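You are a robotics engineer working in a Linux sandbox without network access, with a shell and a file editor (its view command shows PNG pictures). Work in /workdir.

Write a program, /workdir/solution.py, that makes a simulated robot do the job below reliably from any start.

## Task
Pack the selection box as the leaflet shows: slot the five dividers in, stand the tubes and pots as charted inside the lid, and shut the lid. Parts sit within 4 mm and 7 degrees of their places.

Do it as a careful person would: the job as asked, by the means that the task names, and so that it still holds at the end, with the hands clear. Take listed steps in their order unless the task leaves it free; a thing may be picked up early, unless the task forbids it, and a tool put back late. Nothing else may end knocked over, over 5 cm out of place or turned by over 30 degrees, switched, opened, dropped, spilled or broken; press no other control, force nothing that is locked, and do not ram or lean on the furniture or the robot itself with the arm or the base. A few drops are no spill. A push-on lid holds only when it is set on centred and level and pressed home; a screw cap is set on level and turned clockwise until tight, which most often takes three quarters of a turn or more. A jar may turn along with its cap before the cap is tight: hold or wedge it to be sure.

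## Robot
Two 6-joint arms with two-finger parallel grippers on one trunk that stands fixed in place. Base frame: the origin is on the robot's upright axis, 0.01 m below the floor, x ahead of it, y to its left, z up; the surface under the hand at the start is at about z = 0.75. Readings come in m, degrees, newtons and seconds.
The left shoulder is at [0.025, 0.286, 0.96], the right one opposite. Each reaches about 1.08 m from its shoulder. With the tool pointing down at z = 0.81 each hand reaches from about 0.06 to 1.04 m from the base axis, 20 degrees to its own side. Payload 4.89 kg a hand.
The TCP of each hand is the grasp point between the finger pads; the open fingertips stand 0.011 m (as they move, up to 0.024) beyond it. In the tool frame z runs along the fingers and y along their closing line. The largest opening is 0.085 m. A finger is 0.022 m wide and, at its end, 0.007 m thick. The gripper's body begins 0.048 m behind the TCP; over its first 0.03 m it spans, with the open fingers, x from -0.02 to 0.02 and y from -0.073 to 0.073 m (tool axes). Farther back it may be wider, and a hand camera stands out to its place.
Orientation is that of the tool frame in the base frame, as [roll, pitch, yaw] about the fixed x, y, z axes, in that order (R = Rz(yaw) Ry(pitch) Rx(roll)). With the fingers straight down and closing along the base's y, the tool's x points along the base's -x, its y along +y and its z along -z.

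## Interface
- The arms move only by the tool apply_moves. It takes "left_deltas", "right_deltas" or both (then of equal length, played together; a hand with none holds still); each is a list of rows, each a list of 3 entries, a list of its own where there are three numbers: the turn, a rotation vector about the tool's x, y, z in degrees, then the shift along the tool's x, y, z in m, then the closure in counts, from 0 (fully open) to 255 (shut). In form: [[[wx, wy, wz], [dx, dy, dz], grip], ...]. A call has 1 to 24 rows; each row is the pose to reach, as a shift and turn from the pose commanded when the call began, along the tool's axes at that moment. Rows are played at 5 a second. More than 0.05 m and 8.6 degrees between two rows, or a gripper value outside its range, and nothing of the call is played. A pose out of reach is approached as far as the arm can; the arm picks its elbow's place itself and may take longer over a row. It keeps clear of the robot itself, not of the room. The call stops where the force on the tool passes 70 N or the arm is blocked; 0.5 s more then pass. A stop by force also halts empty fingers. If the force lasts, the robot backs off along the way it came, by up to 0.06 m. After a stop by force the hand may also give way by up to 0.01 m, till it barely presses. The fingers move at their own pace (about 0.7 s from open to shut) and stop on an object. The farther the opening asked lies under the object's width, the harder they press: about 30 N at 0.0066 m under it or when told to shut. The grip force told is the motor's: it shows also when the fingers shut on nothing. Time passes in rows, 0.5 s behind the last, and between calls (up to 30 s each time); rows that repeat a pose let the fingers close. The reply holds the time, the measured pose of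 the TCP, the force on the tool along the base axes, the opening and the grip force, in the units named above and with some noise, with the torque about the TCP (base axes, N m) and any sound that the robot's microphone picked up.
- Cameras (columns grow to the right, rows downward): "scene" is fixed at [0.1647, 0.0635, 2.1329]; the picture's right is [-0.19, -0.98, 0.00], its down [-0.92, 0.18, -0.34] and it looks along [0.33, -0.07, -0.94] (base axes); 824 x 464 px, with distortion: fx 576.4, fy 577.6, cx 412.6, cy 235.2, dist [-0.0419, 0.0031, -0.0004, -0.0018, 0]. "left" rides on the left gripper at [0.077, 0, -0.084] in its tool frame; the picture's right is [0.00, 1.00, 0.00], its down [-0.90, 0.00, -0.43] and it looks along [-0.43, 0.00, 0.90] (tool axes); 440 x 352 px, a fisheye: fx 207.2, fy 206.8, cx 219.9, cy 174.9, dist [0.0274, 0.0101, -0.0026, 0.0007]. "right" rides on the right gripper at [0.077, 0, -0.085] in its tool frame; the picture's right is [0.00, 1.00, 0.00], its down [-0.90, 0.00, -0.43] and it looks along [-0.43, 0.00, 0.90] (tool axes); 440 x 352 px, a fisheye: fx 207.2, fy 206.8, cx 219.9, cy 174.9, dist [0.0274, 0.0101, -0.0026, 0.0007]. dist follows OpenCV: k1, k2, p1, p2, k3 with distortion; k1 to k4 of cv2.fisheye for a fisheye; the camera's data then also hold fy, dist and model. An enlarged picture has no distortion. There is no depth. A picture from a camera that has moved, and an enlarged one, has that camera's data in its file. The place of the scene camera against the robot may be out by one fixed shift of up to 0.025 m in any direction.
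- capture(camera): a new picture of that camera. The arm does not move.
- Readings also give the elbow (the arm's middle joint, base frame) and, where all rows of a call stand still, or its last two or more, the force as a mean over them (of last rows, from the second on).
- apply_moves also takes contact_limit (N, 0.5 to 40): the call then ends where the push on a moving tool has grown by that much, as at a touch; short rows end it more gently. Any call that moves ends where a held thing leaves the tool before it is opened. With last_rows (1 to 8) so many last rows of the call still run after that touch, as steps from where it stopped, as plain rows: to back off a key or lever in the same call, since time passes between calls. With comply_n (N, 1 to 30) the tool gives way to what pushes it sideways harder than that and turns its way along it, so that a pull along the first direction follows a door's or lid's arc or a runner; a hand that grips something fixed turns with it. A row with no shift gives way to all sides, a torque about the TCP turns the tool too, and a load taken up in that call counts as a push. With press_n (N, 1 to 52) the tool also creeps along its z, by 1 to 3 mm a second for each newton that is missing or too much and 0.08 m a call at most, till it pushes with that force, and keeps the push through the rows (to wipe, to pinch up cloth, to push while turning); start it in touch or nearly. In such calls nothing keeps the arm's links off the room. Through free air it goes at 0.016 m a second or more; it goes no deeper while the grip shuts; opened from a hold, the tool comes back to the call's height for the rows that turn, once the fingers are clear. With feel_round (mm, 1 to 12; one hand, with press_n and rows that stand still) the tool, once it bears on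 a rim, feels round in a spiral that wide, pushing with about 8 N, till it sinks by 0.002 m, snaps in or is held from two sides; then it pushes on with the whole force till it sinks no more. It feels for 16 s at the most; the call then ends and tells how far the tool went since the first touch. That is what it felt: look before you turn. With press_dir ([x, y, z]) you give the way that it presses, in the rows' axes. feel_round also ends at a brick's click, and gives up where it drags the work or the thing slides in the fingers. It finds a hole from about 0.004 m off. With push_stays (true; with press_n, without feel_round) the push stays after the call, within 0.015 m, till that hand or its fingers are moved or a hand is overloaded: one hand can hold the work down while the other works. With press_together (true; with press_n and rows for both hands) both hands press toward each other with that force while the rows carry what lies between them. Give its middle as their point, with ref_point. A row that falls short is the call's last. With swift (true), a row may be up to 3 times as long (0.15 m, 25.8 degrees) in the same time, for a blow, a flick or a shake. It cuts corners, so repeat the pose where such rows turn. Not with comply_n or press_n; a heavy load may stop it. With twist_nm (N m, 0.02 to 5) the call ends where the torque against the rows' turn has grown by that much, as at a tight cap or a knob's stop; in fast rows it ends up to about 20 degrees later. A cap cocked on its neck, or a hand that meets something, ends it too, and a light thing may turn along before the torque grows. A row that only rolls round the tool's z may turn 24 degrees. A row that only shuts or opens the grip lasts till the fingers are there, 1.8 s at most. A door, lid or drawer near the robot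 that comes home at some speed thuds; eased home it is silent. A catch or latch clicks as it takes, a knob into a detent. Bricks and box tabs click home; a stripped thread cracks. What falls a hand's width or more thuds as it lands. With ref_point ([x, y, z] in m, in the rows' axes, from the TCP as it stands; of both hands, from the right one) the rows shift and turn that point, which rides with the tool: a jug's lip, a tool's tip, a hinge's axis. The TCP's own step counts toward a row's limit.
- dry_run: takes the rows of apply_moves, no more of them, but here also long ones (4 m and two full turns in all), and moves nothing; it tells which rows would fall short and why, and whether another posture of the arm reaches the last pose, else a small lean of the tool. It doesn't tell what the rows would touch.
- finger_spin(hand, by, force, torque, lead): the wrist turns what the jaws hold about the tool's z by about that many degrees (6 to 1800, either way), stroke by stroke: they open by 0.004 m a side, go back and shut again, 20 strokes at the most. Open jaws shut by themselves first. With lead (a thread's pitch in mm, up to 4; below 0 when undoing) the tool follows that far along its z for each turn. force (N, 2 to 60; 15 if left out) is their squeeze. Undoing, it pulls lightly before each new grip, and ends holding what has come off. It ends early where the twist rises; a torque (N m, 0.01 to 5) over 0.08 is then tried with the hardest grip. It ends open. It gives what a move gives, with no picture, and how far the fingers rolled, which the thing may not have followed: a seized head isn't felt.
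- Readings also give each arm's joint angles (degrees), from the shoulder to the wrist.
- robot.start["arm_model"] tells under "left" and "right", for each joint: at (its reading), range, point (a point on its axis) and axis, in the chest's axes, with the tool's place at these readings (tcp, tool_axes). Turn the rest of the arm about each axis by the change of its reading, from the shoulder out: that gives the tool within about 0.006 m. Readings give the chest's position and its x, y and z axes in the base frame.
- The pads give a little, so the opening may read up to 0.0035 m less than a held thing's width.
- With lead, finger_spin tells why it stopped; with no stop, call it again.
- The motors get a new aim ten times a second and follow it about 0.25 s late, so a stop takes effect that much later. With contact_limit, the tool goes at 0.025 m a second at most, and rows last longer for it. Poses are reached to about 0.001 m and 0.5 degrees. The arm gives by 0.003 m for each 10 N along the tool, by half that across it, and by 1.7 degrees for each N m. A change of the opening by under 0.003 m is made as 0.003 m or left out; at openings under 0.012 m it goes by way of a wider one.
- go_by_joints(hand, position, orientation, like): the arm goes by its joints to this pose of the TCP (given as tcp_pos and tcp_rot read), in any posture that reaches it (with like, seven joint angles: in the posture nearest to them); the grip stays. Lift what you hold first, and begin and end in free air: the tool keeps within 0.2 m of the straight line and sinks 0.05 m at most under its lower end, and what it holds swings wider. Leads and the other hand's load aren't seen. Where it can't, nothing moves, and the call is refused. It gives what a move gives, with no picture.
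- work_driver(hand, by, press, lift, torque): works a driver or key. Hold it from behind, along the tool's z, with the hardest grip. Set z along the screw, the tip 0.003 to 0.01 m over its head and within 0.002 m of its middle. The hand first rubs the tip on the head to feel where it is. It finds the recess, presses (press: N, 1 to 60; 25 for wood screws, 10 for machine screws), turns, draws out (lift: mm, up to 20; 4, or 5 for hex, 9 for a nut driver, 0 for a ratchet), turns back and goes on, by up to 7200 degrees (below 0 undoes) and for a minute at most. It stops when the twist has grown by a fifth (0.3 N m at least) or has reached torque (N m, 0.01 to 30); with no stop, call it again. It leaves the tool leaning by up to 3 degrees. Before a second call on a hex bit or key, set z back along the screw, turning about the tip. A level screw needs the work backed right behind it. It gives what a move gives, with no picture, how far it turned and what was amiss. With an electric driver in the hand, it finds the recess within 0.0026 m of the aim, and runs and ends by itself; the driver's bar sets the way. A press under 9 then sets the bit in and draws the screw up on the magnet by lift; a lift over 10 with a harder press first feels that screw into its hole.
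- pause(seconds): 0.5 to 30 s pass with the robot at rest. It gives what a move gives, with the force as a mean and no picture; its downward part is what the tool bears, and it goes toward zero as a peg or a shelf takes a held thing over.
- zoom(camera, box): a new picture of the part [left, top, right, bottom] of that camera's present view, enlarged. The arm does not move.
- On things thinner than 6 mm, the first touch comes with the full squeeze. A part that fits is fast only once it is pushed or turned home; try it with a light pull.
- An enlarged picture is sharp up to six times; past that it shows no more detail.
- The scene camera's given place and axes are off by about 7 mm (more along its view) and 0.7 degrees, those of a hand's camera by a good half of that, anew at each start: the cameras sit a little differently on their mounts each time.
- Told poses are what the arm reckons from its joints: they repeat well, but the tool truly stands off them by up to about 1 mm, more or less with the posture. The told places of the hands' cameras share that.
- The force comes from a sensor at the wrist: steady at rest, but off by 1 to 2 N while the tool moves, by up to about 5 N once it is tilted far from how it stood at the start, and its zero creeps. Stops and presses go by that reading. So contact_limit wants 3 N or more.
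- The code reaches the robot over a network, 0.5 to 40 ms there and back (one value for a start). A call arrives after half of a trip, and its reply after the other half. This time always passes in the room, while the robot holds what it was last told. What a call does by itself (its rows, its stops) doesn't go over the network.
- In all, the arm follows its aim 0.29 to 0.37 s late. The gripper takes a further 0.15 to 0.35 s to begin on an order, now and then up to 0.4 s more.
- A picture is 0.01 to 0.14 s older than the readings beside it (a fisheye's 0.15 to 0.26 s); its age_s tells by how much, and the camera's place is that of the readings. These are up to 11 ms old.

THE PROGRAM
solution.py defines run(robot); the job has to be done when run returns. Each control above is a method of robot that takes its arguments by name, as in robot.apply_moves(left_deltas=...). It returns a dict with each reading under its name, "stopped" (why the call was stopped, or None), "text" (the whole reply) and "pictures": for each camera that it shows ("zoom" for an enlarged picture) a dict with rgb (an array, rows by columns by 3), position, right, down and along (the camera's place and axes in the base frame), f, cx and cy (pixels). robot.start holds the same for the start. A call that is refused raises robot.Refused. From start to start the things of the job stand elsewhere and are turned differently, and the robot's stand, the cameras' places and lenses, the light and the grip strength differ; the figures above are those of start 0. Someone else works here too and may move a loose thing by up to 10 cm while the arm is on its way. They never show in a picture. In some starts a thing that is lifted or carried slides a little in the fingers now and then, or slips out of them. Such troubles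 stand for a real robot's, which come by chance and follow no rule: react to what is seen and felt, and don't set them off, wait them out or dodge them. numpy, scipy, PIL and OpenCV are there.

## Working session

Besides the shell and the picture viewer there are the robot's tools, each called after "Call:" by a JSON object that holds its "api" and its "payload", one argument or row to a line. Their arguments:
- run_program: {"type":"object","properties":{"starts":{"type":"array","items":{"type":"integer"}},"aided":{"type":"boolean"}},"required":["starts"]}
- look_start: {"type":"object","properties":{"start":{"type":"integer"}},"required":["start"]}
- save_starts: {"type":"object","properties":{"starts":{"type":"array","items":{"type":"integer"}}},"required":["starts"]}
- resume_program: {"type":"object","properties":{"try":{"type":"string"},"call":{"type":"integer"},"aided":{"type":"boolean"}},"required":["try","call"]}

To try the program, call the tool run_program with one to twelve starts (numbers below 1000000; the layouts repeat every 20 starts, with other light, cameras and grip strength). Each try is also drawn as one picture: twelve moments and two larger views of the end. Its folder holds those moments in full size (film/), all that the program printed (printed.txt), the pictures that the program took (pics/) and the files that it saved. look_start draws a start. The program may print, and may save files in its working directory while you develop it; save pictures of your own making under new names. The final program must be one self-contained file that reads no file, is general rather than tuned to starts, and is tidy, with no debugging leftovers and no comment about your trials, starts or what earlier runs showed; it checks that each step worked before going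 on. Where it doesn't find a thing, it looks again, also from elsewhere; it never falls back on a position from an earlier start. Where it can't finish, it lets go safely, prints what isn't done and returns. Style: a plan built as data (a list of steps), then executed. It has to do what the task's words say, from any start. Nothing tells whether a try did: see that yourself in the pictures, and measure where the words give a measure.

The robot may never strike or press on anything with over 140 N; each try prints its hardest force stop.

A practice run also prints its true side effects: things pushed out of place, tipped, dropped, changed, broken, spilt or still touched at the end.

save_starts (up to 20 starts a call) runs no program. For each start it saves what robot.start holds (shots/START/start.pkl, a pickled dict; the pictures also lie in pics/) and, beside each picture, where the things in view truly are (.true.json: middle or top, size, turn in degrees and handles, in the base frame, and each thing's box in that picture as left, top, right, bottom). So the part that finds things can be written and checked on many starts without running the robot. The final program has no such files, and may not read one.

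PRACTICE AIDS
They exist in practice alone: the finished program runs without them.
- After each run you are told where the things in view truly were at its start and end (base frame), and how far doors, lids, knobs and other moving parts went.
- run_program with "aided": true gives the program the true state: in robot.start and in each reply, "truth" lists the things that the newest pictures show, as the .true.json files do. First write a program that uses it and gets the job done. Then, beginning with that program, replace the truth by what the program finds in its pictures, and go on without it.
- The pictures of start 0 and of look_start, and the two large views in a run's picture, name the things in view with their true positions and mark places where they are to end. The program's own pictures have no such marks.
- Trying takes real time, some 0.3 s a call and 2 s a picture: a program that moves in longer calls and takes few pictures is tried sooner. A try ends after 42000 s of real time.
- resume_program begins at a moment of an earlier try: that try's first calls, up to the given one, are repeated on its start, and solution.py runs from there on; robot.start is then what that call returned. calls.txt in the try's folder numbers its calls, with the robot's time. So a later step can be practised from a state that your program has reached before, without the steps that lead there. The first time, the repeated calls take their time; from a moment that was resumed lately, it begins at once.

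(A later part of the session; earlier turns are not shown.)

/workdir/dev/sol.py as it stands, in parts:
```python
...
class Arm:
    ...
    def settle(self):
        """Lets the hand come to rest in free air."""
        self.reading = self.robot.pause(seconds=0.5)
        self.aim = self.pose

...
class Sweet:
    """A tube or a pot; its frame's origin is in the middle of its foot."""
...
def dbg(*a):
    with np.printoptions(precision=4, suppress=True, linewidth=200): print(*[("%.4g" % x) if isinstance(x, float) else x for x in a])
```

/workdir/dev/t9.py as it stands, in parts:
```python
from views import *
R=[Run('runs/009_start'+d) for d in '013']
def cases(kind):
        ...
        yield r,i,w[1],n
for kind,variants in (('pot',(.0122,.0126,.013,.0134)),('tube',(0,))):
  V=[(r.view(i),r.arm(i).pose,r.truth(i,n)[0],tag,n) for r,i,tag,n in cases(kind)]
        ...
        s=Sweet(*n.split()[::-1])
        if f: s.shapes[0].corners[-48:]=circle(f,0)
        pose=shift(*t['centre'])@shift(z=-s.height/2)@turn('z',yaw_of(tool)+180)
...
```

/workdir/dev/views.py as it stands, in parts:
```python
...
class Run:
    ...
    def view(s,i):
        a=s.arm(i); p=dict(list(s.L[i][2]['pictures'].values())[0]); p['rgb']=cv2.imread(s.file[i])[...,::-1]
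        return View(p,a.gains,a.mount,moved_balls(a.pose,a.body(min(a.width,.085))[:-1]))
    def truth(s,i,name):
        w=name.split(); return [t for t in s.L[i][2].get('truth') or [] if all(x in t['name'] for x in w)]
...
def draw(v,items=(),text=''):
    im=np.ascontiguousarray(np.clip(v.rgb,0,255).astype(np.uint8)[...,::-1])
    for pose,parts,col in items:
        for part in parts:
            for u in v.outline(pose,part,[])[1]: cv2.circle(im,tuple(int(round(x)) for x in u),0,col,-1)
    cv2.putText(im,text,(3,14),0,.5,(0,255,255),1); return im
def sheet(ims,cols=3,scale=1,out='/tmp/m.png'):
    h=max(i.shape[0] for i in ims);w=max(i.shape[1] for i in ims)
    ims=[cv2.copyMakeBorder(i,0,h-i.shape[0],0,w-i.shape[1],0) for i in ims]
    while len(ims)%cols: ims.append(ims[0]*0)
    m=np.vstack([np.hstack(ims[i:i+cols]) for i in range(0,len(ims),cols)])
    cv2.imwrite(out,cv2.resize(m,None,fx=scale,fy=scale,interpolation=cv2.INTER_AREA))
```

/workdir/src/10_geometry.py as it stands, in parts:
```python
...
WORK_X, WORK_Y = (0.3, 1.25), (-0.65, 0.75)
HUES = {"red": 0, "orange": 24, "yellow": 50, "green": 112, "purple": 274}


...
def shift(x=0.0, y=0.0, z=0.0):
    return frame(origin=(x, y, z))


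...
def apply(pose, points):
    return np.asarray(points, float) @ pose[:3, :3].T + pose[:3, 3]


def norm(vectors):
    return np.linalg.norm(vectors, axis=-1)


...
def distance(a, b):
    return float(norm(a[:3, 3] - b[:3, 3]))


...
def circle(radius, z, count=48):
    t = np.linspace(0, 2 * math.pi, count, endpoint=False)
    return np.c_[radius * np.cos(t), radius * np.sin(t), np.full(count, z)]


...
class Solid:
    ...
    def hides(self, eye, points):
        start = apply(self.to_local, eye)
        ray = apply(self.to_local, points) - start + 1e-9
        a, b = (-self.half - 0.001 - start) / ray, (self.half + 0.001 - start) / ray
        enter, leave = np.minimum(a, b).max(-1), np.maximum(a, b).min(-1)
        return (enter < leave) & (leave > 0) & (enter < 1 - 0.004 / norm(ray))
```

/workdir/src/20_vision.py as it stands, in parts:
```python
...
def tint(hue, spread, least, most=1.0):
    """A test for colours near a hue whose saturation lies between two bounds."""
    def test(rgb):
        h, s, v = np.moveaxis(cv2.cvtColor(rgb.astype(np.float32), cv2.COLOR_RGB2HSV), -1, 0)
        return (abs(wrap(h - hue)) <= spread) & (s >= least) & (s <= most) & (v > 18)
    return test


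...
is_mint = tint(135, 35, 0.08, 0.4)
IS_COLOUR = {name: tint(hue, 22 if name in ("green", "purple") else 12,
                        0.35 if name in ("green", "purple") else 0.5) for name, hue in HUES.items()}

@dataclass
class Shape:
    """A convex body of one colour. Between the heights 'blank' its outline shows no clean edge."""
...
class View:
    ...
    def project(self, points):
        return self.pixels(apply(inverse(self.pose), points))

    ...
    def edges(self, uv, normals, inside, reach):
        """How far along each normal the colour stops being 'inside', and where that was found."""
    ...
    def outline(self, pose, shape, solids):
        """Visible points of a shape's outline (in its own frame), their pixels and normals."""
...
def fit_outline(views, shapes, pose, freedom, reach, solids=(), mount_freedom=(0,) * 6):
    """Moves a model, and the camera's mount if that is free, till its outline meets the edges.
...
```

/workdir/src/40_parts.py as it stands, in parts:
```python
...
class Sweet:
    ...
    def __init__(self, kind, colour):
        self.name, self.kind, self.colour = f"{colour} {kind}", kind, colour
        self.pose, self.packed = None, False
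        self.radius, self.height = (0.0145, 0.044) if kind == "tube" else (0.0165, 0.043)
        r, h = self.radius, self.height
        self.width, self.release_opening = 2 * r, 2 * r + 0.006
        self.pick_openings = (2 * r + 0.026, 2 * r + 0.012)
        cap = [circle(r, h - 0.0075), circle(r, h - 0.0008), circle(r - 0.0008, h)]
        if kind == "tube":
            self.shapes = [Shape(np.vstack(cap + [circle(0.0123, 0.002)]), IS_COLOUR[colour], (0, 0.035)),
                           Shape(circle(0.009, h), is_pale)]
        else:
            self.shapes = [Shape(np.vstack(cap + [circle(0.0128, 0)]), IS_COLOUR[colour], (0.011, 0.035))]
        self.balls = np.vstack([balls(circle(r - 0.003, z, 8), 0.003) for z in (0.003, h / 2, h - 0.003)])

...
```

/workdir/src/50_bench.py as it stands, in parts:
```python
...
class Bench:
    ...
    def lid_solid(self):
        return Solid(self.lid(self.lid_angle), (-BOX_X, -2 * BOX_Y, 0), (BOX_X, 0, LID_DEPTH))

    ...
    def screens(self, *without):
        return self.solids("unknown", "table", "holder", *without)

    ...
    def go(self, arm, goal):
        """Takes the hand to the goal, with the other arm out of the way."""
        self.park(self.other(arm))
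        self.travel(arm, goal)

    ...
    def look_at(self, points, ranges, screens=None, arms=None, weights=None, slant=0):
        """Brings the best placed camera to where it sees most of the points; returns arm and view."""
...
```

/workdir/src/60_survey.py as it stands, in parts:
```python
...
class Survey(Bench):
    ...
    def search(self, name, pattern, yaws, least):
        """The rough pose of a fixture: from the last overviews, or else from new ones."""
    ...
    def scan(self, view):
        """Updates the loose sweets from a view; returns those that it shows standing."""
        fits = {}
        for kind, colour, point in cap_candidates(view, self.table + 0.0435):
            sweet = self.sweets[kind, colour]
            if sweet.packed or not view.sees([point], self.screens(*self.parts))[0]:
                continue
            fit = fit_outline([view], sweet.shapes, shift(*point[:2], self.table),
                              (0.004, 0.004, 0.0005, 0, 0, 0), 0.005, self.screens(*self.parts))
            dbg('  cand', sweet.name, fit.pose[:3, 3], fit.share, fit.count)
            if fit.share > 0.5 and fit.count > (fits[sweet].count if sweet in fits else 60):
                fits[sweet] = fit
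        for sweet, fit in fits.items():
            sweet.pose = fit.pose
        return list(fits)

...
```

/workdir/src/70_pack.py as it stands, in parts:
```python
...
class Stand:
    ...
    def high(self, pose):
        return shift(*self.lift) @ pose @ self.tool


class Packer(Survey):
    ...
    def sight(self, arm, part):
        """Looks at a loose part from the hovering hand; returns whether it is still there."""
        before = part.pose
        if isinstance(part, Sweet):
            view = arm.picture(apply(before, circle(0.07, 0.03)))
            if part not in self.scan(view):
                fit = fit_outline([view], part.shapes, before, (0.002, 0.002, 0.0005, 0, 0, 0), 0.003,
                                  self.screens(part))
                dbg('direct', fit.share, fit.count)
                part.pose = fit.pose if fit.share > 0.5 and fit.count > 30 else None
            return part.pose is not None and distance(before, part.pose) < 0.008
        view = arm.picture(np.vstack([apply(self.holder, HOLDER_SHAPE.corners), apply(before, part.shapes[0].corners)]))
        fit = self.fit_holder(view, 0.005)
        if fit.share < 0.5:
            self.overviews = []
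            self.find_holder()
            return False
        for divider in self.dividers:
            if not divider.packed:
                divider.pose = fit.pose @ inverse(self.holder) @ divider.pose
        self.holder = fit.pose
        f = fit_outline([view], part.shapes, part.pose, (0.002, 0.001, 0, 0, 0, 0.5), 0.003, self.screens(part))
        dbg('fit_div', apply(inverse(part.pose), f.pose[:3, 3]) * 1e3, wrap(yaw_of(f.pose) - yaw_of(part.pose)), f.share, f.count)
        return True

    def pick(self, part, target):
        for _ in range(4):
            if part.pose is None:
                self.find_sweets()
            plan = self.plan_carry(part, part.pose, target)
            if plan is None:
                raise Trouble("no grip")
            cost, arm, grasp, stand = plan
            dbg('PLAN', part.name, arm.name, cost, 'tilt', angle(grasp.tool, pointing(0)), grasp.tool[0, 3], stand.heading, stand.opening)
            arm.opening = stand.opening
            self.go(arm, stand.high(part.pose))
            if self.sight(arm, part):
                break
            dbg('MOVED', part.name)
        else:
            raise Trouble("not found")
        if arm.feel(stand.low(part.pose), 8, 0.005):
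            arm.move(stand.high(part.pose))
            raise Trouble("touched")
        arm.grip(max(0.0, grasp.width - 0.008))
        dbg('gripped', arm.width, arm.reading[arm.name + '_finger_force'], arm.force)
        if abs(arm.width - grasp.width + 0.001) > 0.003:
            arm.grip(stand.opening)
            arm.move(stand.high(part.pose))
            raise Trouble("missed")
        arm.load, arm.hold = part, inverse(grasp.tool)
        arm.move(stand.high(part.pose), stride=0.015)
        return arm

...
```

View /tmp/m.png

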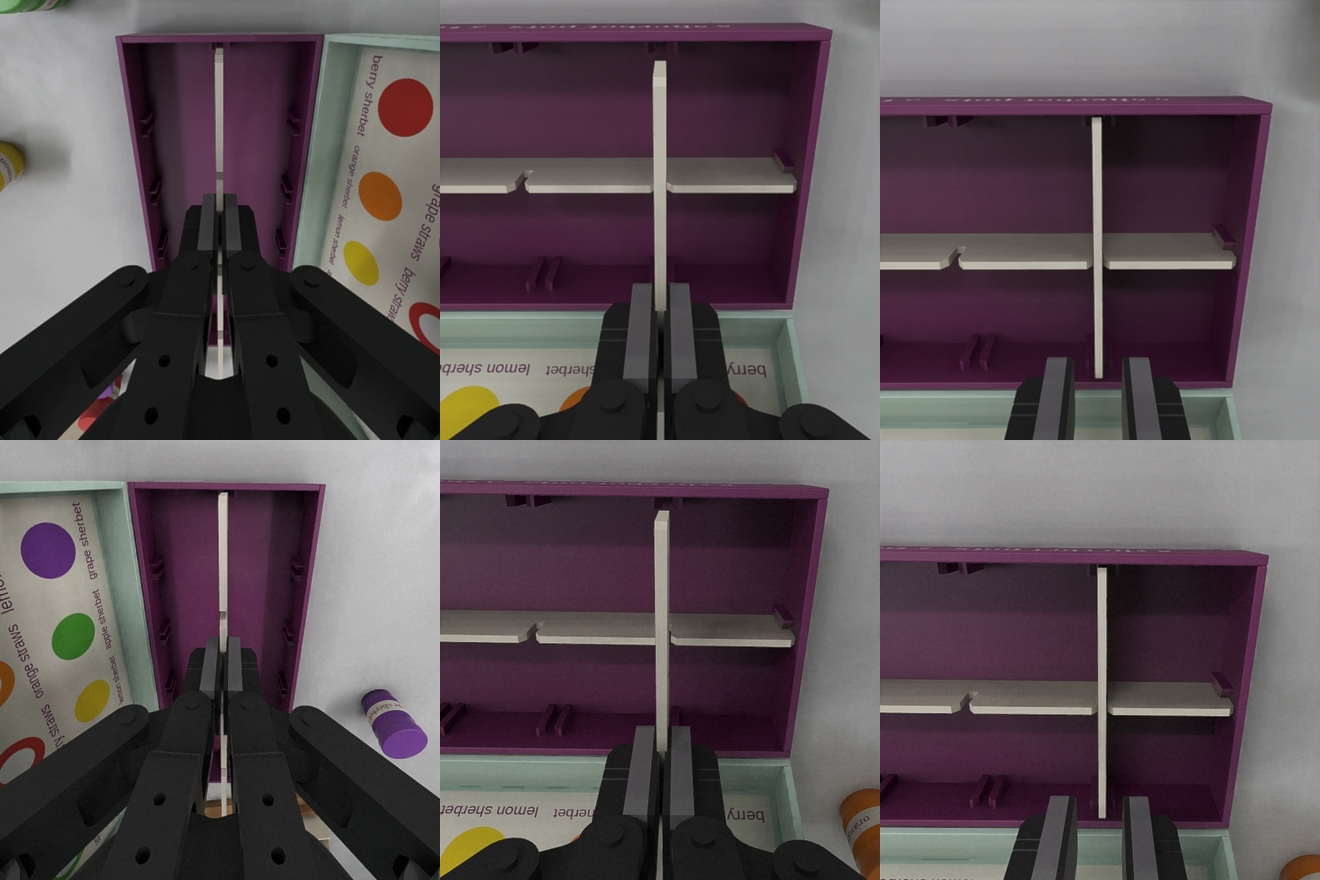

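```bash
cd /workdir && cat > dev/t7.py <<'EOF'
from views import *
ims=[]
for d,i,n in (('0',233,'red pot'),('0',273,'yellow pot'),('0',312,'purple pot'),('3',246,'red pot')):
    r=Run('runs/009_start'+d); v=r.view(i); t=r.truth(i,n)[0]; s=Sweet(*n.split()[::-1]); s.shapes[0].corners[-48:]=circle(.0134,0)
    pose=shift(*t['centre'])@shift(z=-s.height/2); print(t)
    f=fit_outline([v],s.shapes,pose,(.003,.003,.0005,0,0,0),.005); print((f.pose-pose)[:3,3]*1e3,f.share)
    c=v.project(np.array([t['centre']]))[0].astype(int)-80
    im=cv2.resize(draw(v)[c[1]:c[1]+160,c[0]:c[0]+160],None,fx=2.5,fy=2.5,interpolation=cv2.INTER_CUBIC)
    p,uv,nn=v.outline(f.pose,s.shapes[0],[]); o,ok=v.edges(uv,nn,s.shapes[0].colour,3)
    for u,k,m,w in zip(uv,ok,o,nn):
        cv2.circle(im,tuple(((u-c+.5)*2.5-.5).round().astype(int)),1,(255,255,0) if k and abs(m)<1.2 else (0,255,0) if k else (0,0,0),-1)
    ims.append(im)
sheet(ims,4,.9)
EOF
python3 dev/t7.py
```

```text
{'name': 'red sherbet pot', 'centre': [0.661, -0.216, 0.771], 'size': [0.033, 0.033, 0.043], 'yaw': -73.0, 'tilt': 0, 'foot_top_z': [0.75, 0.793]}
[ 0.6501179   0.51479509 -0.82918293] 0.5
{'name': 'yellow sherbet pot', 'centre': [0.526, 0.015, 0.771], 'size': [0.033, 0.033, 0.043], 'yaw': -107.0, 'tilt': 0, 'foot_top_z': [0.75, 0.793]}
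[ 0.94682648 -0.36350204 -0.66181461] 0.576271186440678
{'name': 'purple sherbet pot', 'centre': [0.644, -0.15, 0.771], 'size': [0.033, 0.033, 0.043], 'yaw': 120.0, 'tilt': 0, 'foot_top_z': [0.75, 0.793]}
[ 1.04198792 -0.89565425 -0.93010874] 0.559322033898305
{'name': 'red sherbet pot', 'centre': [0.649, -0.367, 0.763], 'size': [0.033, 0.033, 0.043], 'yaw': 158.0, 'tilt': 0, 'foot_top_z': [0.741, 0.784]}
[-0.248294   -1.85520789 -0.81256575] 0.5423728813559322
```

View /tmp/m.png

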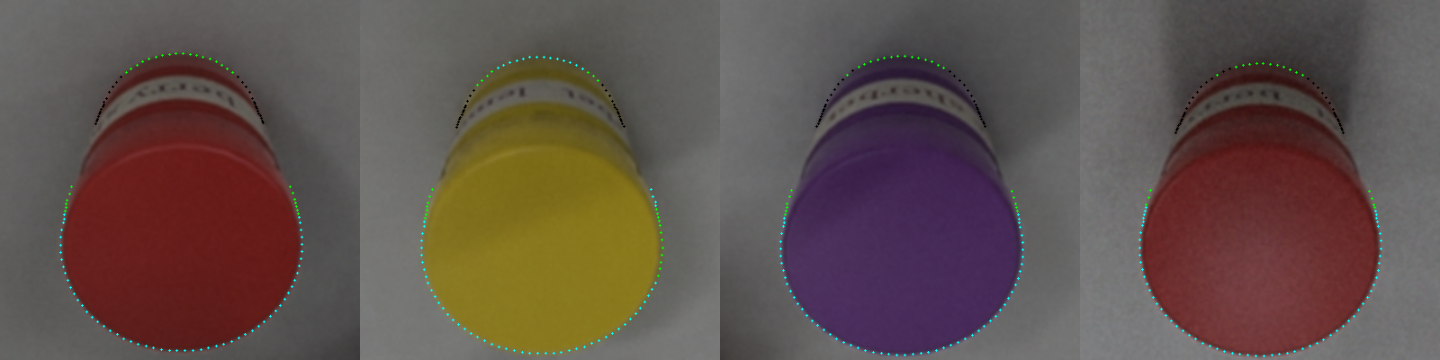

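```bash
cd /workdir && grep -h gripped runs/009_start0/log.txt | tail -3; python3 - <<'EOF'
s=open('dev/t9.py').read()
s=s[:s.index('ims=[]')].replace("(.0122,.0126,.013,.0134)),('tube',(0,))","((.0162,.0008,.0132),(.0160,.0008,.0132),(.0158,.0008,.0132),(.0160,.0008,.0128))),")
s=s.replace("if f: s.shapes[0].corners[-48:]=circle(f,0)","s.shapes[0].corners=np.vstack([circle(.0165,.036),circle(f[0],.043-f[1]),circle(f[0]-f[1],.043),circle(f[2],0)]); s.shapes[0].colour=tint(HUES[s.colour],22 if s.colour in('green','purple') else 12,.36)")
open('dev/t9.py','w').write(s)
EOF
python3 dev/t9.py
```

```text
[217] gripped 0.0293 29.3 [-0.1  0.1 -0.6]
[256] gripped 0.0324 26 [-0.6 -1.  -1.1]
[296] gripped 0.0324 22.9 [ 0.3 -0.1  0. ]
pot (0.0162, 0.0008, 0.0132) MOVED 30 [ 1.27 -0.17 -0.06  0.    0.63] [0.45 0.29 0.17 0.   0.07] [0.54 0.54 0.55 0.55 0.57 0.57]
pot (0.0162, 0.0008, 0.0132) in_hand 7 [-0.37 -0.13  2.07 -1.48  0.95] [0.38 0.59 0.74 0.64 0.11] [0.66 0.8  0.95 0.95 0.95 0.96]
pot (0.0162, 0.0008, 0.0132) PLACED 7 [ 1.05 -0.02  0.25  0.    0.56] [0.62 0.26 0.14 0.   0.07] [0.45 0.53 0.55 0.56 0.58 0.65]
pot (0.016, 0.0008, 0.0132) MOVED 30 [ 1.28 -0.2   0.07  0.    0.66] [0.53 0.34 0.3  0.   0.06] [0.54 0.54 0.54 0.54 0.57 0.57]
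pot (0.016, 0.0008, 0.0132) in_hand 7 [-0.38 -0.14  2.18 -0.98  0.92] [0.39 0.59 0.79 0.42 0.1 ] [0.69 0.8  0.91 0.92 0.93 0.95]
pot (0.016, 0.0008, 0.0132) PLACED 7 [ 1.3  -0.    0.33  0.    0.55] [0.63 0.27 0.14 0.   0.08] [0.46 0.48 0.54 0.55 0.59 0.63]
pot (0.0158, 0.0008, 0.0132) MOVED 30 [ 1.51 -0.19  0.04  0.    0.58] [0.56 0.35 0.26 0.   0.04] [0.49 0.5  0.5  0.5  0.54 0.55]
pot (0.0158, 0.0008, 0.0132) in_hand 7 [-0.41 -0.14  2.25 -0.26  0.89] [0.42 0.6  0.81 0.43 0.1 ] [0.67 0.8  0.89 0.89 0.91 0.95]
pot (0.0158, 0.0008, 0.0132) PLACED 7 [1.47 0.03 0.34 0.   0.5 ] [0.68 0.26 0.12 0.   0.06] [0.4  0.41 0.44 0.5  0.54 0.55]
pot (0.016, 0.0008, 0.0128) MOVED 30 [ 1.28 -0.2   0.05  0.    0.6 ] [0.49 0.45 0.17 0.   0.06] [0.54 0.54 0.54 0.55 0.58 0.59]
pot (0.016, 0.0008, 0.0128) in_hand 7 [-1.43 -0.12  3.73 -2.03  0.94] [0.44 0.55 1.01 0.91 0.11] [0.66 0.81 0.88 0.94 0.95 0.98]
pot (0.016, 0.0008, 0.0128) PLACED 7 [ 1.33 -0.    0.28  0.    0.6 ] [0.63 0.26 0.17 0.   0.09] [0.44 0.5  0.55 0.6  0.62 0.69]
```

```bash
cd /workdir && python3 - <<'EOF'
s=open('src/20_vision.py').read()
a=s.index("IS_COLOUR = "); b=s.index("@dataclass\nclass Shape")
s=s[:a]+'''IS_COLOUR = {"red": tint(0, 12, 0.36), "orange": tint(24, 12, 0.45), "yellow": tint(50, 12, 0.45),
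             "green": tint(112, 22, 0.33), "purple": tint(274, 22, 0.3)}


'''+s[b:]
open('src/20_vision.py','w').write(s)
s=open('src/10_geometry.py').read()
s=s.replace('HUES = {"red": 0, "orange": 24, "yellow": 50, "green": 112, "purple": 274}\n','')
open('src/10_geometry.py','w').write(s)
for f in ('src/50_bench.py','src/60_survey.py','dev/e3.py','dev/t6.py'):
    s=open(f).read().replace('HUES','IS_COLOUR'); open(f,'w').write(s)
s=open('src/40_parts.py').read()
s=s.replace("circle(r, h - 0.0008), circle(r - 0.0008, h)]","circle(r - 0.0002, h - 0.0005), circle(r - 0.0007, h)]").replace("0.0128","0.0133")
open('src/40_parts.py','w').write(s)
s=open('src/60_survey.py').read()
s=s.replace("if fit.share > 0.5 and fit.count > (fits[sweet].count if sweet in fits else 60):","if fit.share > 0.4 and fit.count > (fits[sweet].count if sweet in fits else 45):")
open('src/60_survey.py','w').write(s)
s=open('src/70_pack.py').read()
s=s.replace('''            arm.opening = stand.opening
            self.go(arm, stand.high(part.pose))
''','''            arm.opening = stand.opening
            if isinstance(part, Sweet) and self.lid_solid().hides((stand.high(part.pose) @ arm.camera)[:3, 3], apply(part.pose, circle(part.radius, part.height))).mean() > 0.2:
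                before = part.pose
                if part not in self.scan(self.look_at(apply(part.pose, circle(0.025, 0.04)), (0.2, 0.28, 0.36), self.screens(*self.parts), [arm])[1]):
                    part.pose = None
                elif distance(before, part.pose) < 0.008:
                    self.go(arm, stand.high(part.pose))
                    arm.settle()
                    break
                dbg('MOVED', part.name, 'hidden')
                continue
            self.go(arm, stand.high(part.pose))
''').replace("fit.share > 0.5 and fit.count > 30","fit.share > 0.4 and fit.count > 30")
open('src/70_pack.py','w').write(s)
EOF
./build.sh dev/e3.py; cat > dev/ev.py <<'EOF'
"""events of aided runs: things that moved while not handled, in-hand offsets, failures"""
import sys,pickle,re,numpy as np
for d in sys.argv[1:]:
    print('==',d); L=pickle.load(open(d+'/rec.pkl','rb')); log=open(d+'/log.txt').read().split('\n')
    last={}; cur=None; plans={}
    for l in log:
        m=re.match(r'\[(\d+)\] PLAN (\w+) (\w+)',l)
        if m: cur=(m[2],m[3])
        m=re.match(r'\[(\d+)\] gripped',l)
        if m: plans.setdefault(cur,int(m[1]))
    for i,(n,k,r) in enumerate(L):
        for t in r.get('truth') or []:
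            if 'size' not in t or 'short' in t['name'] or 'lid' in t['name']: continue
            w=t['name'].split(); c=np.array(t['centre'])
            if t['name'] in last and i<plans.get((w[0],w[-1]),1e9) and np.linalg.norm(c-last[t['name']][1])>.004:
                print('  shifted',t['name'],last[t['name']][0],'->',i,np.round((c-last[t['name']][1])*1e3),t['yaw']-last[t['name']][2],t['tilt'])
            last[t['name']]=(i,c,t['yaw'])
    for l in log:
        m=re.search(r'(TRUE|PLACED \w+ \w+) \[(.*?)\] tilt (\d+)',l)
        if m:
            v=np.fromstring(m[2],sep=' ')
            if np.linalg.norm(v)>2.4 or int(m[3])>1: print('  ',l[:170])
        elif re.search('FAIL|LOST|fell|MOVED|cpu|Error|lid end|!.*(heard|left the|block)',l): print('  ',l[:210])
        elif ' seat ' in l and abs(float(l.split(']')[1].split()[-1]))>2: print('  ',l[:100])
EOF
python3 dev/ev.py runs/009* | grep -v -e MOVED -e FAIL
```

```text
== runs/009_start0
   [338]    ! apply_moves stopped in row 15 (right hand): the force on the tool changed by as much as was asked; the {'heard': 'click'}
   [338] lid end stopped in row 15 (right hand): the force on the tool changed by as much as was asked; the commanded pose now lies on the row's line, as far along as the tool got [ 1.2979 -0.7444  1.9021] [ 0.3 -
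   [342] cpu 33.48
== runs/009_start1
   [336] in_hand orange pot [-0.6633 -0.0145 -2.8645] [-0.1289  3.6176 -0.    ] 0.8291 97 TRUE [-3.  -0.2  0.6] tilt 0
   [343] PLACED orange pot [ 0.7 -2.3 -0.5] tilt 0
   [357] in_hand yellow pot [-0.6626  0.3603 -0.0512] [0.0621 3.0736 0.    ] 0.7983 95 TRUE [-2.4 -0.7  0.3] tilt 1
   [364] PLACED yellow pot [-1.8 -1.9 -1. ] tilt 0
   [402]    ! apply_moves stopped in row 15 (right hand): the force on the tool changed by as much as was asked; the {'heard': 'click'}
   [402] lid end stopped in row 15 (right hand): the force on the tool changed by as much as was asked; the commanded pose now lies on the row's line, as far along as the tool got [1.3278 0.4464 2.3517] [1.  0.  0
   [406] cpu 33.21
== runs/009_start3
  shifted green sherbet pot 303 -> 304 [43. 80.  0.] 4.0 0
   [275] in_hand orange pot [ 0.5179  0.011  -1.5101] [-0.1177  2.4179  0.    ] 0.7705 94 TRUE [-2.4 -0.4  0.2] tilt 0
   [363]    ! apply_moves stopped in row 15 (left hand): the force on the tool changed by as much as was asked; the  {'heard': 'click'}
   [363] lid end stopped in row 15 (left hand): the force on the tool changed by as much as was asked; the commanded pose now lies on the row's line, as far along as the tool got [ 0.0701 -0.1537  1.0887] [-0.2 -0
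   [367] cpu 27.58
```

Call:
{"api": "run_program", "payload": {
  "starts": [2,4,5,6,7,8,9,10,32],
  "aided": true
}}

```text
start 2: the program ran to its end; ended at 540 s after 333 calls; force stops 0; side effects: none; picture: runs/010_start2/film.png
truly, at the start (base frame, m): selection box middle [0.653, 0.06, 0.761], turned -79.0 degrees; long divider middle [0.547, 0.343, 0.767], turned -53.0 degrees; short divider middle [0.436, 0.336, 0.767], turned 37.0 degrees; short divider middle [0.461, 0.304, 0.767], turned 37.0 degrees; short divider middle [0.486, 0.271, 0.767], turned 37.0 degrees; short divider middle [0.511, 0.239, 0.767], turned 37.0 degrees; green straw tube middle [0.51, -0.242, 0.767], turned -156.0 degrees; purple straw tube middle [0.767, -0.154, 0.767], turned 12.0 degrees; red straw tube middle [0.685, -0.105, 0.767], turned 90.0 degrees; orange straw tube middle [0.644, -0.212, 0.767], turned 16.0 degrees; yellow straw tube middle [0.723, -0.258, 0.767], turned -147.0 degrees; red sherbet pot middle [0.546, -0.176, 0.766], turned -127.0 degrees; yellow sherbet pot middle [0.897, -0.176, 0.766], turned 119.0 degrees; green sherbet pot middle [0.796, -0.21, 0.766], turned 39.0 degrees; purple sherbet pot middle [0.943, -0.229, 0.766], turned -27.0 degrees; selection box lid middle [0.735, 0.076, 0.814], turned to 113.4 degrees (shut 0.0, open 112.0)
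truly, at the end (base frame, m): selection box middle [0.654, 0.061, 0.761], turned -79.0 degrees; long divider middle [0.654, 0.061, 0.763], turned -79.0 degrees; short divider middle [0.641, 0.13, 0.763], turned 11.0 degrees; short divider middle [0.65, 0.084, 0.763], turned 11.0 degrees; short divider middle [0.658, 0.038, 0.763], turned 11.0 degrees; short divider middle [0.668, -0.008, 0.763], turned 11.0 degrees; green straw tube middle [0.658, 0.158, 0.771], turned -160.0 degrees; purple straw tube middle [0.668, 0.112, 0.771], turned 24.0 degrees; red straw tube middle [0.677, 0.065, 0.771], turned 86.0 degrees; orange straw tube middle [0.686, 0.02, 0.771], turned 12.0 degrees; yellow straw tube middle [0.695, -0.026, 0.771], turned -115.0 degrees; red sherbet pot middle [0.614, 0.148, 0.77], turned -131.0 degrees; orange sherbet pot middle [0.767, -0.003, 0.766], turned -45.0 degrees; yellow sherbet pot middle [0.631, 0.054, 0.77], turned 129.0 degrees; green sherbet pot middle [0.64, 0.011, 0.77], turned 35.0 degrees; purple sherbet pot middle [0.964, -0.194, 0.76], turned -29.0 degrees
truly, parts that move: selection box lid turns from 0 (shut) to 112 (open) degrees: 113.4 at the start, -0 to 114.5 on the way, -0 at the end
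orange pot no grip
purple pot stopped in row 6 (right hand): the held thing left the tool; the comma

start 4: the program ran to its end; ended at 580 s after 349 calls; force stops 0; side effects: none; picture: runs/010_start4/film.png
truly, at the start (base frame, m): selection box middle [0.497, 0.032, 0.766], turned -1.0 degrees; long divider middle [0.716, 0.283, 0.772], turned -63.0 degrees; short divider middle [0.606, 0.295, 0.772], turned 27.0 degrees; short divider middle [0.625, 0.259, 0.772], turned 27.0 degrees; short divider middle [0.644, 0.223, 0.772], turned 27.0 degrees; short divider middle [0.662, 0.186, 0.772], turned 27.0 degrees; green straw tube middle [0.614, -0.132, 0.772], turned -76.0 degrees; purple straw tube middle [0.837, -0.226, 0.772], turned 83.0 degrees; red straw tube middle [0.746, -0.204, 0.772], turned -165.0 degrees; orange straw tube middle [0.534, -0.346, 0.772], turned 107.0 degrees; yellow straw tube middle [0.531, -0.192, 0.772], turned 159.0 degrees; red sherbet pot middle [0.67, -0.179, 0.771], turned -73.0 degrees; orange sherbet pot middle [0.924, -0.207, 0.771], turned 64.0 degrees; yellow sherbet pot middle [0.696, -0.008, 0.771], turned 121.0 degrees; green sherbet pot middle [0.818, -0.104, 0.771], turned -122.0 degrees; purple sherbet pot middle [0.718, -0.083, 0.771], turned 7.0 degrees
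truly, at the end (base frame, m): selection box middle [0.5, 0.032, 0.766], turned -1.0 degrees; long divider middle [0.5, 0.032, 0.768], turned -1.0 degrees; short divider middle [0.43, 0.034, 0.768], turned 89.0 degrees; short divider middle [0.624, 0.258, 0.772], turned 27.0 degrees; short divider middle [0.523, 0.031, 0.768], turned 89.0 degrees; short divider middle [0.57, 0.03, 0.768], turned 89.0 degrees; green straw tube middle [0.407, 0.058, 0.776], turned -77.0 degrees; purple straw tube middle [0.454, 0.057, 0.776], turned 82.0 degrees; red straw tube middle [0.501, 0.055, 0.776], turned -165.0 degrees; orange straw tube middle [0.547, 0.055, 0.776], turned 108.0 degrees; yellow straw tube middle [0.594, 0.054, 0.776], turned 156.0 degrees; red sherbet pot middle [0.406, 0.012, 0.775], turned -74.0 degrees; orange sherbet pot middle [0.452, 0.009, 0.775], turned 63.0 degrees; yellow sherbet pot middle [0.499, 0.008, 0.775], turned 120.0 degrees; green sherbet pot middle [0.546, 0.007, 0.775], turned -124.0 degrees; purple sherbet pot middle [0.593, 0.007, 0.775], turned 7.0 degrees
short divider stopped in row 6 (left hand): the held thing left the tool; the comman

start 5: the program ran to its end; ended at 604 s after 360 calls; force stops 0; side effects: none; picture: runs/010_start5/film.png
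truly, at the start (base frame, m): selection box middle [0.588, 0.039, 0.747], turned -57.0 degrees; long divider middle [0.704, 0.313, 0.753], turned -71.0 degrees; short divider middle [0.597, 0.342, 0.753], turned 19.0 degrees; short divider middle [0.61, 0.303, 0.753], turned 19.0 degrees; short divider middle [0.623, 0.264, 0.753], turned 19.0 degrees; short divider middle [0.636, 0.225, 0.753], turned 19.0 degrees; green straw tube middle [0.789, -0.209, 0.753], turned 162.0 degrees; purple straw tube middle [0.802, -0.003, 0.753], turned 89.0 degrees; red straw tube middle [0.588, -0.245, 0.753], turned 23.0 degrees; orange straw tube middle [0.81, -0.059, 0.753], turned -88.0 degrees; yellow straw tube middle [0.581, -0.141, 0.753], turned -83.0 degrees; red sherbet pot middle [0.94, -0.142, 0.753], turned -6.0 degrees; orange sherbet pot middle [0.889, -0.245, 0.753], turned -124.0 degrees; yellow sherbet pot middle [0.775, -0.15, 0.753], turned -87.0 degrees; green sherbet pot middle [0.738, 0.001, 0.753], turned 20.0 degrees; purple sherbet pot middle [0.713, -0.236, 0.753], turned -93.0 degrees
truly, at the end (base frame, m): selection box middle [0.588, 0.039, 0.747], turned -58.0 degrees; long divider middle [0.589, 0.039, 0.749], turned -58.0 degrees; short divider middle [0.551, 0.098, 0.749], turned 33.0 degrees; short divider middle [0.576, 0.059, 0.749], turned 33.0 degrees; short divider middle [0.602, 0.019, 0.749], turned 32.0 degrees; short divider middle [0.627, -0.02, 0.749], turned 32.0 degrees; green straw tube middle [0.559, 0.13, 0.757], turned 119.0 degrees; purple straw tube middle [0.583, 0.091, 0.757], turned 92.0 degrees; red straw tube middle [0.609, 0.052, 0.757], turned 26.0 degrees; orange straw tube middle [0.634, 0.012, 0.757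], turned -85.0 degrees; yellow straw tube middle [0.659, -0.028, 0.757], turned -80.0 degrees; red sherbet pot middle [0.519, 0.106, 0.757], turned -33.0 degrees; orange sherbet pot middle [0.544, 0.066, 0.757], turned -122.0 degrees; yellow sherbet pot middle [0.569, 0.027, 0.757], turned -85.0 degrees; green sherbet pot middle [0.713, 0.027, 0.746], turned 43.0 degrees; purple sherbet pot middle [0.62, -0.052, 0.757], turned -90.0 degrees
green pot no clear way for the right hand

start 6: the program ran to its end; ended at 537 s after 343 calls; force stops 0; side effects: none; picture: runs/010_start6/film.png
truly, at the start (base frame, m): selection box middle [0.622, 0.041, 0.762], turned 95.0 degrees; long divider middle [0.709, 0.317, 0.768], turned -88.0 degrees; short divider middle [0.615, 0.375, 0.768], turned 2.0 degrees; short divider middle [0.616, 0.334, 0.768], turned 2.0 degrees; short divider middle [0.618, 0.293, 0.768], turned 2.0 degrees; short divider middle [0.619, 0.252, 0.768], turned 2.0 degrees; green straw tube middle [0.759, 0.082, 0.768], turned 18.0 degrees; purple straw tube middle [0.664, -0.223, 0.768], turned -103.0 degrees; red straw tube middle [0.84, 0.027, 0.768], turned 32.0 degrees; orange straw tube middle [0.73, -0.294, 0.768], turned -142.0 degrees; yellow straw tube middle [0.663, -0.298, 0.768], turned 111.0 degrees; red sherbet pot middle [0.832, -0.27, 0.768], turned -103.0 degrees; orange sherbet pot middle [0.556, -0.22, 0.768], turned 64.0 degrees; yellow sherbet pot middle [0.725, -0.078, 0.768], turned -14.0 degrees; green sherbet pot middle [0.771, -0.137, 0.768], turned -117.0 degrees; purple sherbet pot middle [0.462, -0.046, 0.768], turned -176.0 degrees
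truly, at the end (base frame, m): selection box middle [0.622, 0.041, 0.762], turned 95.0 degrees; long divider middle [0.622, 0.041, 0.764], turned -85.0 degrees; short divider middle [0.628, -0.029, 0.764], turned 5.0 degrees; short divider middle [0.624, 0.018, 0.764], turned 4.0 degrees; short divider middle [0.621, 0.065, 0.764], turned 5.0 degrees; short divider middle [0.616, 0.111, 0.764], turned 5.0 degrees; green straw tube middle [0.606, -0.054, 0.772], turned 22.0 degrees; purple straw tube middle [0.602, -0.007, 0.772], turned -98.0 degrees; orange straw tube middle [0.595, 0.086, 0.772], turned -137.0 degrees; yellow straw tube middle [0.59, 0.133, 0.772], turned 116.0 degrees; red sherbet pot middle [0.653, -0.05, 0.772], turned -97.0 degrees; orange sherbet pot middle [0.649, -0.004, 0.772], turned 70.0 degrees; yellow sherbet pot middle [0.646, 0.043, 0.772], turned -9.0 degrees; green sherbet pot middle [0.642, 0.09, 0.772], turned -112.0 degrees; purple sherbet pot middle [0.638, 0.136, 0.772], turned -156.0 degrees; selection box lid middle [0.622, 0.041, 0.796], turned to -0.0 degrees (shut 0.0, open 112.0)
truly, parts that move: selection box lid turns from 0 (shut) to 112 (open) degrees: -0 at the start, -0 to -0 on the way, -0 at the end

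start 7: the program ran to its end; ended at 573 s after 344 calls; force stops 0; side effects: none; picture: runs/010_start7/film.png
truly, at the start (base frame, m): selection box middle [0.741, 0.078, 0.754], turned -76.0 degrees; long divider middle [0.734, 0.396, 0.76], turned -48.0 degrees; short divider middle [0.625, 0.38, 0.76], turned 42.0 degrees; short divider middle [0.653, 0.349, 0.76], turned 42.0 degrees; short divider middle [0.68, 0.319, 0.76], turned 42.0 degrees; short divider middle [0.708, 0.289, 0.76], turned 42.0 degrees; green straw tube middle [0.739, -0.255, 0.76], turned -80.0 degrees; purple straw tube middle [0.968, 0.051, 0.76], turned -138.0 degrees; red straw tube middle [0.812, -0.184, 0.76], turned -161.0 degrees; orange straw tube middle [0.718, -0.102, 0.76], turned 133.0 degrees; yellow straw tube middle [0.916, -0.039, 0.76], turned 127.0 degrees; red sherbet pot middle [0.66, -0.097, 0.76], turned -88.0 degrees; orange sherbet pot middle [0.871, 0.057, 0.76], turned 27.0 degrees; yellow sherbet pot middle [1.016, -0.083, 0.76], turned -92.0 degrees; green sherbet pot middle [0.636, 0.072, 0.76], turned 79.0 degrees; purple sherbet pot middle [0.856, -0.133, 0.76], turned 79.0 degrees
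truly, at the end (base frame, m): selection box middle [0.742, 0.079, 0.754], turned -77.0 degrees; long divider middle [0.742, 0.08, 0.756], turned -77.0 degrees; short divider middle [0.727, 0.148, 0.756], turned 13.0 degrees; short divider middle [0.737, 0.102, 0.756], turned 13.0 degrees; short divider middle [0.748, 0.056, 0.756], turned 13.0 degrees; short divider middle [0.758, 0.01, 0.756], turned 13.0 degrees; green straw tube middle [0.744, 0.176, 0.764], turned -82.0 degrees; purple straw tube middle [0.755, 0.13, 0.764], turned -140.0 degrees; red straw tube middle [0.765, 0.083, 0.764], turned -163.0 degrees; orange straw tube middle [0.775, 0.039, 0.764], turned 131.0 degrees; red sherbet pot middle [0.698, 0.165, 0.764], turned -89.0 degrees; orange sherbet pot middle [0.871, 0.057, 0.76], turned 27.0 degrees; green sherbet pot middle [0.73, 0.028, 0.764], turned 77.0 degrees; purple sherbet pot middle [0.74, -0.018, 0.764], turned 77.0 degrees; selection box lid middle [0.742, 0.079, 0.788], turned to -0.0 degrees (shut 0.0, open 112.0); leaflet middle [1.082, 0.194, 0.871], turned -75.0 degrees
truly, parts that move: selection box lid turns from 0 (shut) to 112 (open) degrees: -0 at the start, -0 to -0 on the way, -0 at the end
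orange pot no grip

start 8: the program ran to its end; ended at 562 s after 347 calls; force stops 0; side effects: none; picture: runs/010_start8/film.png
truly, at the start (base frame, m): selection box middle [0.715, 0.085, 0.749], turned 53.0 degrees; long divider middle [0.896, 0.349, 0.755], turned -104.0 degrees; short divider middle [0.821, 0.431, 0.755], turned -14.0 degrees; short divider middle [0.812, 0.391, 0.755], turned -14.0 degrees; short divider middle [0.802, 0.351, 0.755], turned -14.0 degrees; short divider middle [0.793, 0.311, 0.755], turned -14.0 degrees; green straw tube middle [0.697, -0.139, 0.755], turned -140.0 degrees; purple straw tube middle [0.978, -0.187, 0.755], turned 177.0 degrees; red straw tube middle [0.977, -0.239, 0.755], turned 177.0 degrees; orange straw tube middle [0.755, -0.159, 0.755], turned 20.0 degrees; yellow straw tube middle [0.783, -0.214, 0.755], turned -104.0 degrees; red sherbet pot middle [0.589, -0.1, 0.754], turned -173.0 degrees; orange sherbet pot middle [0.602, -0.243, 0.754], turned -124.0 degrees; yellow sherbet pot middle [0.859, -0.154, 0.754], turned 170.0 degrees; green sherbet pot middle [0.89, -0.09, 0.754], turned -33.0 degrees; purple sherbet pot middle [0.865, -0.007, 0.754], turned -105.0 degrees
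truly, at the end (base frame, m): selection box middle [0.715, 0.084, 0.749], turned 53.0 degrees; long divider middle [0.715, 0.084, 0.751], turned -127.0 degrees; short divider middle [0.729, 0.102, 0.751], turned -37.0 degrees; short divider middle [0.757, 0.141, 0.751], turned -37.0 degrees; green straw tube middle [0.64, 0.022, 0.759], turned -146.0 degrees; orange straw tube middle [0.724, 0.136, 0.759], turned 42.0 degrees; yellow straw tube middle [0.752, 0.173, 0.759], turned -111.0 degrees; red sherbet pot middle [0.678, -0.005, 0.758], turned 180.0 degrees; orange sherbet pot middle [0.705, 0.033, 0.758], turned -132.0 degrees; yellow sherbet pot middle [0.733, 0.07, 0.758], turned 163.0 degrees; purple sherbet pot middle [0.79, 0.145, 0.758], turned -111.0 degrees; selection box lid middle [0.715, 0.084, 0.782], turned to -0.0 degrees (shut 0.0, open 112.0); leaflet middle [1.112, 0.081, 0.866], turned -91.0 degrees; divider holder middle [0.836, 0.362, 0.741], turned -102.0 degrees
truly, parts that move: selection box lid turns from 0 (shut) to 112 (open) degrees: -0 at the start, -0 to -0 on the way, -0 at the end

start 9: the program ran to its end; ended at 537 s after 344 calls; force stops 0; side effects: none; picture: runs/010_start9/film.png
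truly, at the start (base frame, m): selection box middle [0.753, -0.045, 0.747], turned -87.0 degrees; long divider middle [0.792, 0.224, 0.753], turned -89.0 degrees; short divider middle [0.699, 0.284, 0.753], turned 1.0 degrees; short divider middle [0.699, 0.243, 0.753], turned 1.0 degrees; short divider middle [0.7, 0.202, 0.753], turned 1.0 degrees; short divider middle [0.7, 0.161, 0.753], turned 1.0 degrees; green straw tube middle [0.916, -0.297, 0.753], turned 115.0 degrees; purple straw tube middle [0.548, -0.317, 0.753], turned 8.0 degrees; red straw tube middle [0.543, -0.001, 0.753], turned 141.0 degrees; orange straw tube middle [0.648, -0.178, 0.753], turned -149.0 degrees; yellow straw tube middle [0.658, -0.268, 0.753], turned -26.0 degrees; red sherbet pot middle [0.943, -0.182, 0.753], turned -76.0 degrees; orange sherbet pot middle [0.57, -0.154, 0.753], turned 54.0 degrees; yellow sherbet pot middle [0.821, -0.223, 0.753], turned 77.0 degrees; green sherbet pot middle [0.729, -0.227, 0.753], turned -17.0 degrees; purple sherbet pot middle [0.827, -0.283, 0.753], turned 62.0 degrees
truly, at the end (base frame, m): selection box middle [0.756, -0.044, 0.747], turned -87.0 degrees; long divider middle [0.756, -0.044, 0.749], turned -87.0 degrees; short divider middle [0.753, 0.026, 0.749], turned 3.0 degrees; short divider middle [0.755, -0.021, 0.749], turned 2.0 degrees; short divider middle [0.757, -0.068, 0.749], turned 3.0 degrees; short divider middle [0.759, -0.115, 0.749], turned 2.0 degrees; green straw tube middle [0.775, 0.05, 0.757], turned 119.0 degrees; purple straw tube middle [0.52, -0.336, 0.746], turned -54.0 degrees; red straw tube middle [0.779, -0.044, 0.757], turned 143.0 degrees; orange straw tube middle [0.781, -0.09, 0.757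], turned -146.0 degrees; yellow straw tube middle [0.784, -0.136, 0.757], turned -24.0 degrees; red sherbet pot middle [0.728, 0.048, 0.757], turned -103.0 degrees; orange sherbet pot middle [0.737, 0.007, 0.757], turned 56.0 degrees; yellow sherbet pot middle [0.734, -0.045, 0.757], turned 64.0 degrees; green sherbet pot middle [0.691, -0.304, 0.753], turned 23.0 degrees; purple sherbet pot middle [0.738, -0.135, 0.757], turned 66.0 degrees
purple tube stopped in row 6 (right hand): the held thing left the tool; the comma
green pot the box is not to be seen

start 10: the program ran to its end; ended at 581 s after 345 calls; force stops 0; side effects: none; picture: runs/010_start10/film.png
truly, at the start (base frame, m): selection box middle [0.569, 0.047, 0.765], turned -171.0 degrees; long divider middle [0.564, 0.322, 0.771], turned -56.0 degrees; short divider middle [0.454, 0.322, 0.771], turned 34.0 degrees; short divider middle [0.476, 0.287, 0.771], turned 34.0 degrees; short divider middle [0.499, 0.253, 0.771], turned 34.0 degrees; short divider middle [0.522, 0.219, 0.771], turned 34.0 degrees; green straw tube middle [0.658, -0.22, 0.771], turned -16.0 degrees; purple straw tube middle [0.827, -0.22, 0.771], turned 64.0 degrees; red straw tube middle [0.83, -0.157, 0.771], turned 49.0 degrees; orange straw tube middle [0.595, -0.145, 0.771], turned 127.0 degrees; yellow straw tube middle [0.797, 0.015, 0.771], turned 84.0 degrees; red sherbet pot middle [0.697, -0.113, 0.77], turned 144.0 degrees; orange sherbet pot middle [0.511, -0.11, 0.77], turned 83.0 degrees; yellow sherbet pot middle [0.556, -0.212, 0.77], turned 159.0 degrees; green sherbet pot middle [0.619, -0.07, 0.77], turned -56.0 degrees; purple sherbet pot middle [0.742, 0.034, 0.77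], turned -28.0 degrees
truly, at the end (base frame, m): selection box middle [0.569, 0.047, 0.765], turned -171.0 degrees; long divider middle [0.569, 0.046, 0.767], turned 9.0 degrees; short divider middle [0.639, 0.058, 0.767], turned 100.0 degrees; short divider middle [0.592, 0.05, 0.767], turned 99.0 degrees; short divider middle [0.546, 0.043, 0.767], turned 99.0 degrees; short divider middle [0.523, 0.221, 0.771], turned 34.0 degrees; green straw tube middle [0.665, 0.038, 0.775], turned -22.0 degrees; purple straw tube middle [0.618, 0.031, 0.775], turned 73.0 degrees; red straw tube middle [0.573, 0.023, 0.775], turned 44.0 degrees; orange straw tube middle [0.527, 0.015, 0.775], turned 137.0 degrees; yellow straw tube middle [0.482, 0.009, 0.775], turned 78.0 degrees; yellow sherbet pot middle [0.565, 0.07, 0.774], turned 154.0 degrees; purple sherbet pot middle [0.472, 0.054, 0.774], turned -34.0 degrees; selection box lid middle [0.569, 0.047, 0.798], turned to -0.0 degrees (shut 0.0, open 112.0); divider holder middle [0.512, 0.288, 0.757], turned -56.0 degrees; leaflet middle [0.941, 0.118, 0.882], turned -89.0 degrees
truly, parts that move: selection box lid turns from 0 (shut) to 112 (open) degrees: -0 at the start, -0 to -0 on the way, -0 at the end
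short divider stopped in row 6 (left hand): the held thing left the tool; the comman

start 32: the program ran to its end; ended at 581 s after 353 calls; force stops 0; side effects: none; picture: runs/010_start32/film.png
truly, at the start (base frame, m): selection box middle [0.701, 0.163, 0.753], turned -83.0 degrees; long divider middle [0.689, 0.441, 0.759], turned -102.0 degrees; short divider middle [0.611, 0.52, 0.759], turned -12.0 degrees; short divider middle [0.603, 0.48, 0.759], turned -12.0 degrees; short divider middle [0.594, 0.44, 0.759], turned -12.0 degrees; short divider middle [0.586, 0.4, 0.759], turned -12.0 degrees; green straw tube middle [0.571, 0.101, 0.759], turned 5.0 degrees; purple straw tube middle [0.873, -0.082, 0.759], turned 37.0 degrees; orange straw tube middle [0.607, -0.116, 0.759], turned -23.0 degrees; yellow straw tube middle [0.689, -0.155, 0.759], turned 166.0 degrees; red sherbet pot middle [0.511, 0.073, 0.759], turned 168.0 degrees; orange sherbet pot middle [0.814, 0.0, 0.759], turned 157.0 degrees; yellow sherbet pot middle [0.739, 0.005, 0.759], turned -88.0 degrees; green sherbet pot middle [0.444, -0.081, 0.759], turned 128.0 degrees; purple sherbet pot middle [0.812, -0.137, 0.759], turned 172.0 degrees; powder hopper middle [0.755, -0.295, 0.775], turned 5.0 degrees
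truly, at the end (base frame, m): selection box middle [0.705, 0.163, 0.753], turned -83.0 degrees; long divider middle [0.705, 0.163, 0.755], turned -83.0 degrees; short divider middle [0.696, 0.232, 0.755], turned 8.0 degrees; short divider middle [0.702, 0.186, 0.755], turned 8.0 degrees; short divider middle [0.708, 0.14, 0.755], turned 7.0 degrees; short divider middle [0.714, 0.093, 0.755], turned 7.0 degrees; green straw tube middle [0.718, 0.258, 0.763], turned 12.0 degrees; purple straw tube middle [0.723, 0.212, 0.763], turned 44.0 degrees; orange straw tube middle [0.735, 0.119, 0.763], turned -15.0 degrees; yellow straw tube middle [0.74, 0.073, 0.763], turned 173.0 degrees; red sherbet pot middle [0.67, 0.253, 0.763], turned 175.0 degrees; orange sherbet pot middle [0.677, 0.206, 0.763], turned 164.0 degrees; yellow sherbet pot middle [0.682, 0.16, 0.763], turned -80.0 degrees; green sherbet pot middle [0.688, 0.113, 0.763], turned 136.0 degrees; purple sherbet pot middle [0.771, -0.119, 0.753], turned 7.0 degrees; selection box lid middle [0.705, 0.163, 0.787], turned to -0.0 degrees (shut 0.0, open 112.0)
truly, parts that move: selection box lid turns from 0 (shut) to 112 (open) degrees: 113.4 at the start, -0 to 116.7 on the way, -0 at the end
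purple pot stopped in row 6 (right hand): the held thing left the tool; the comma
```

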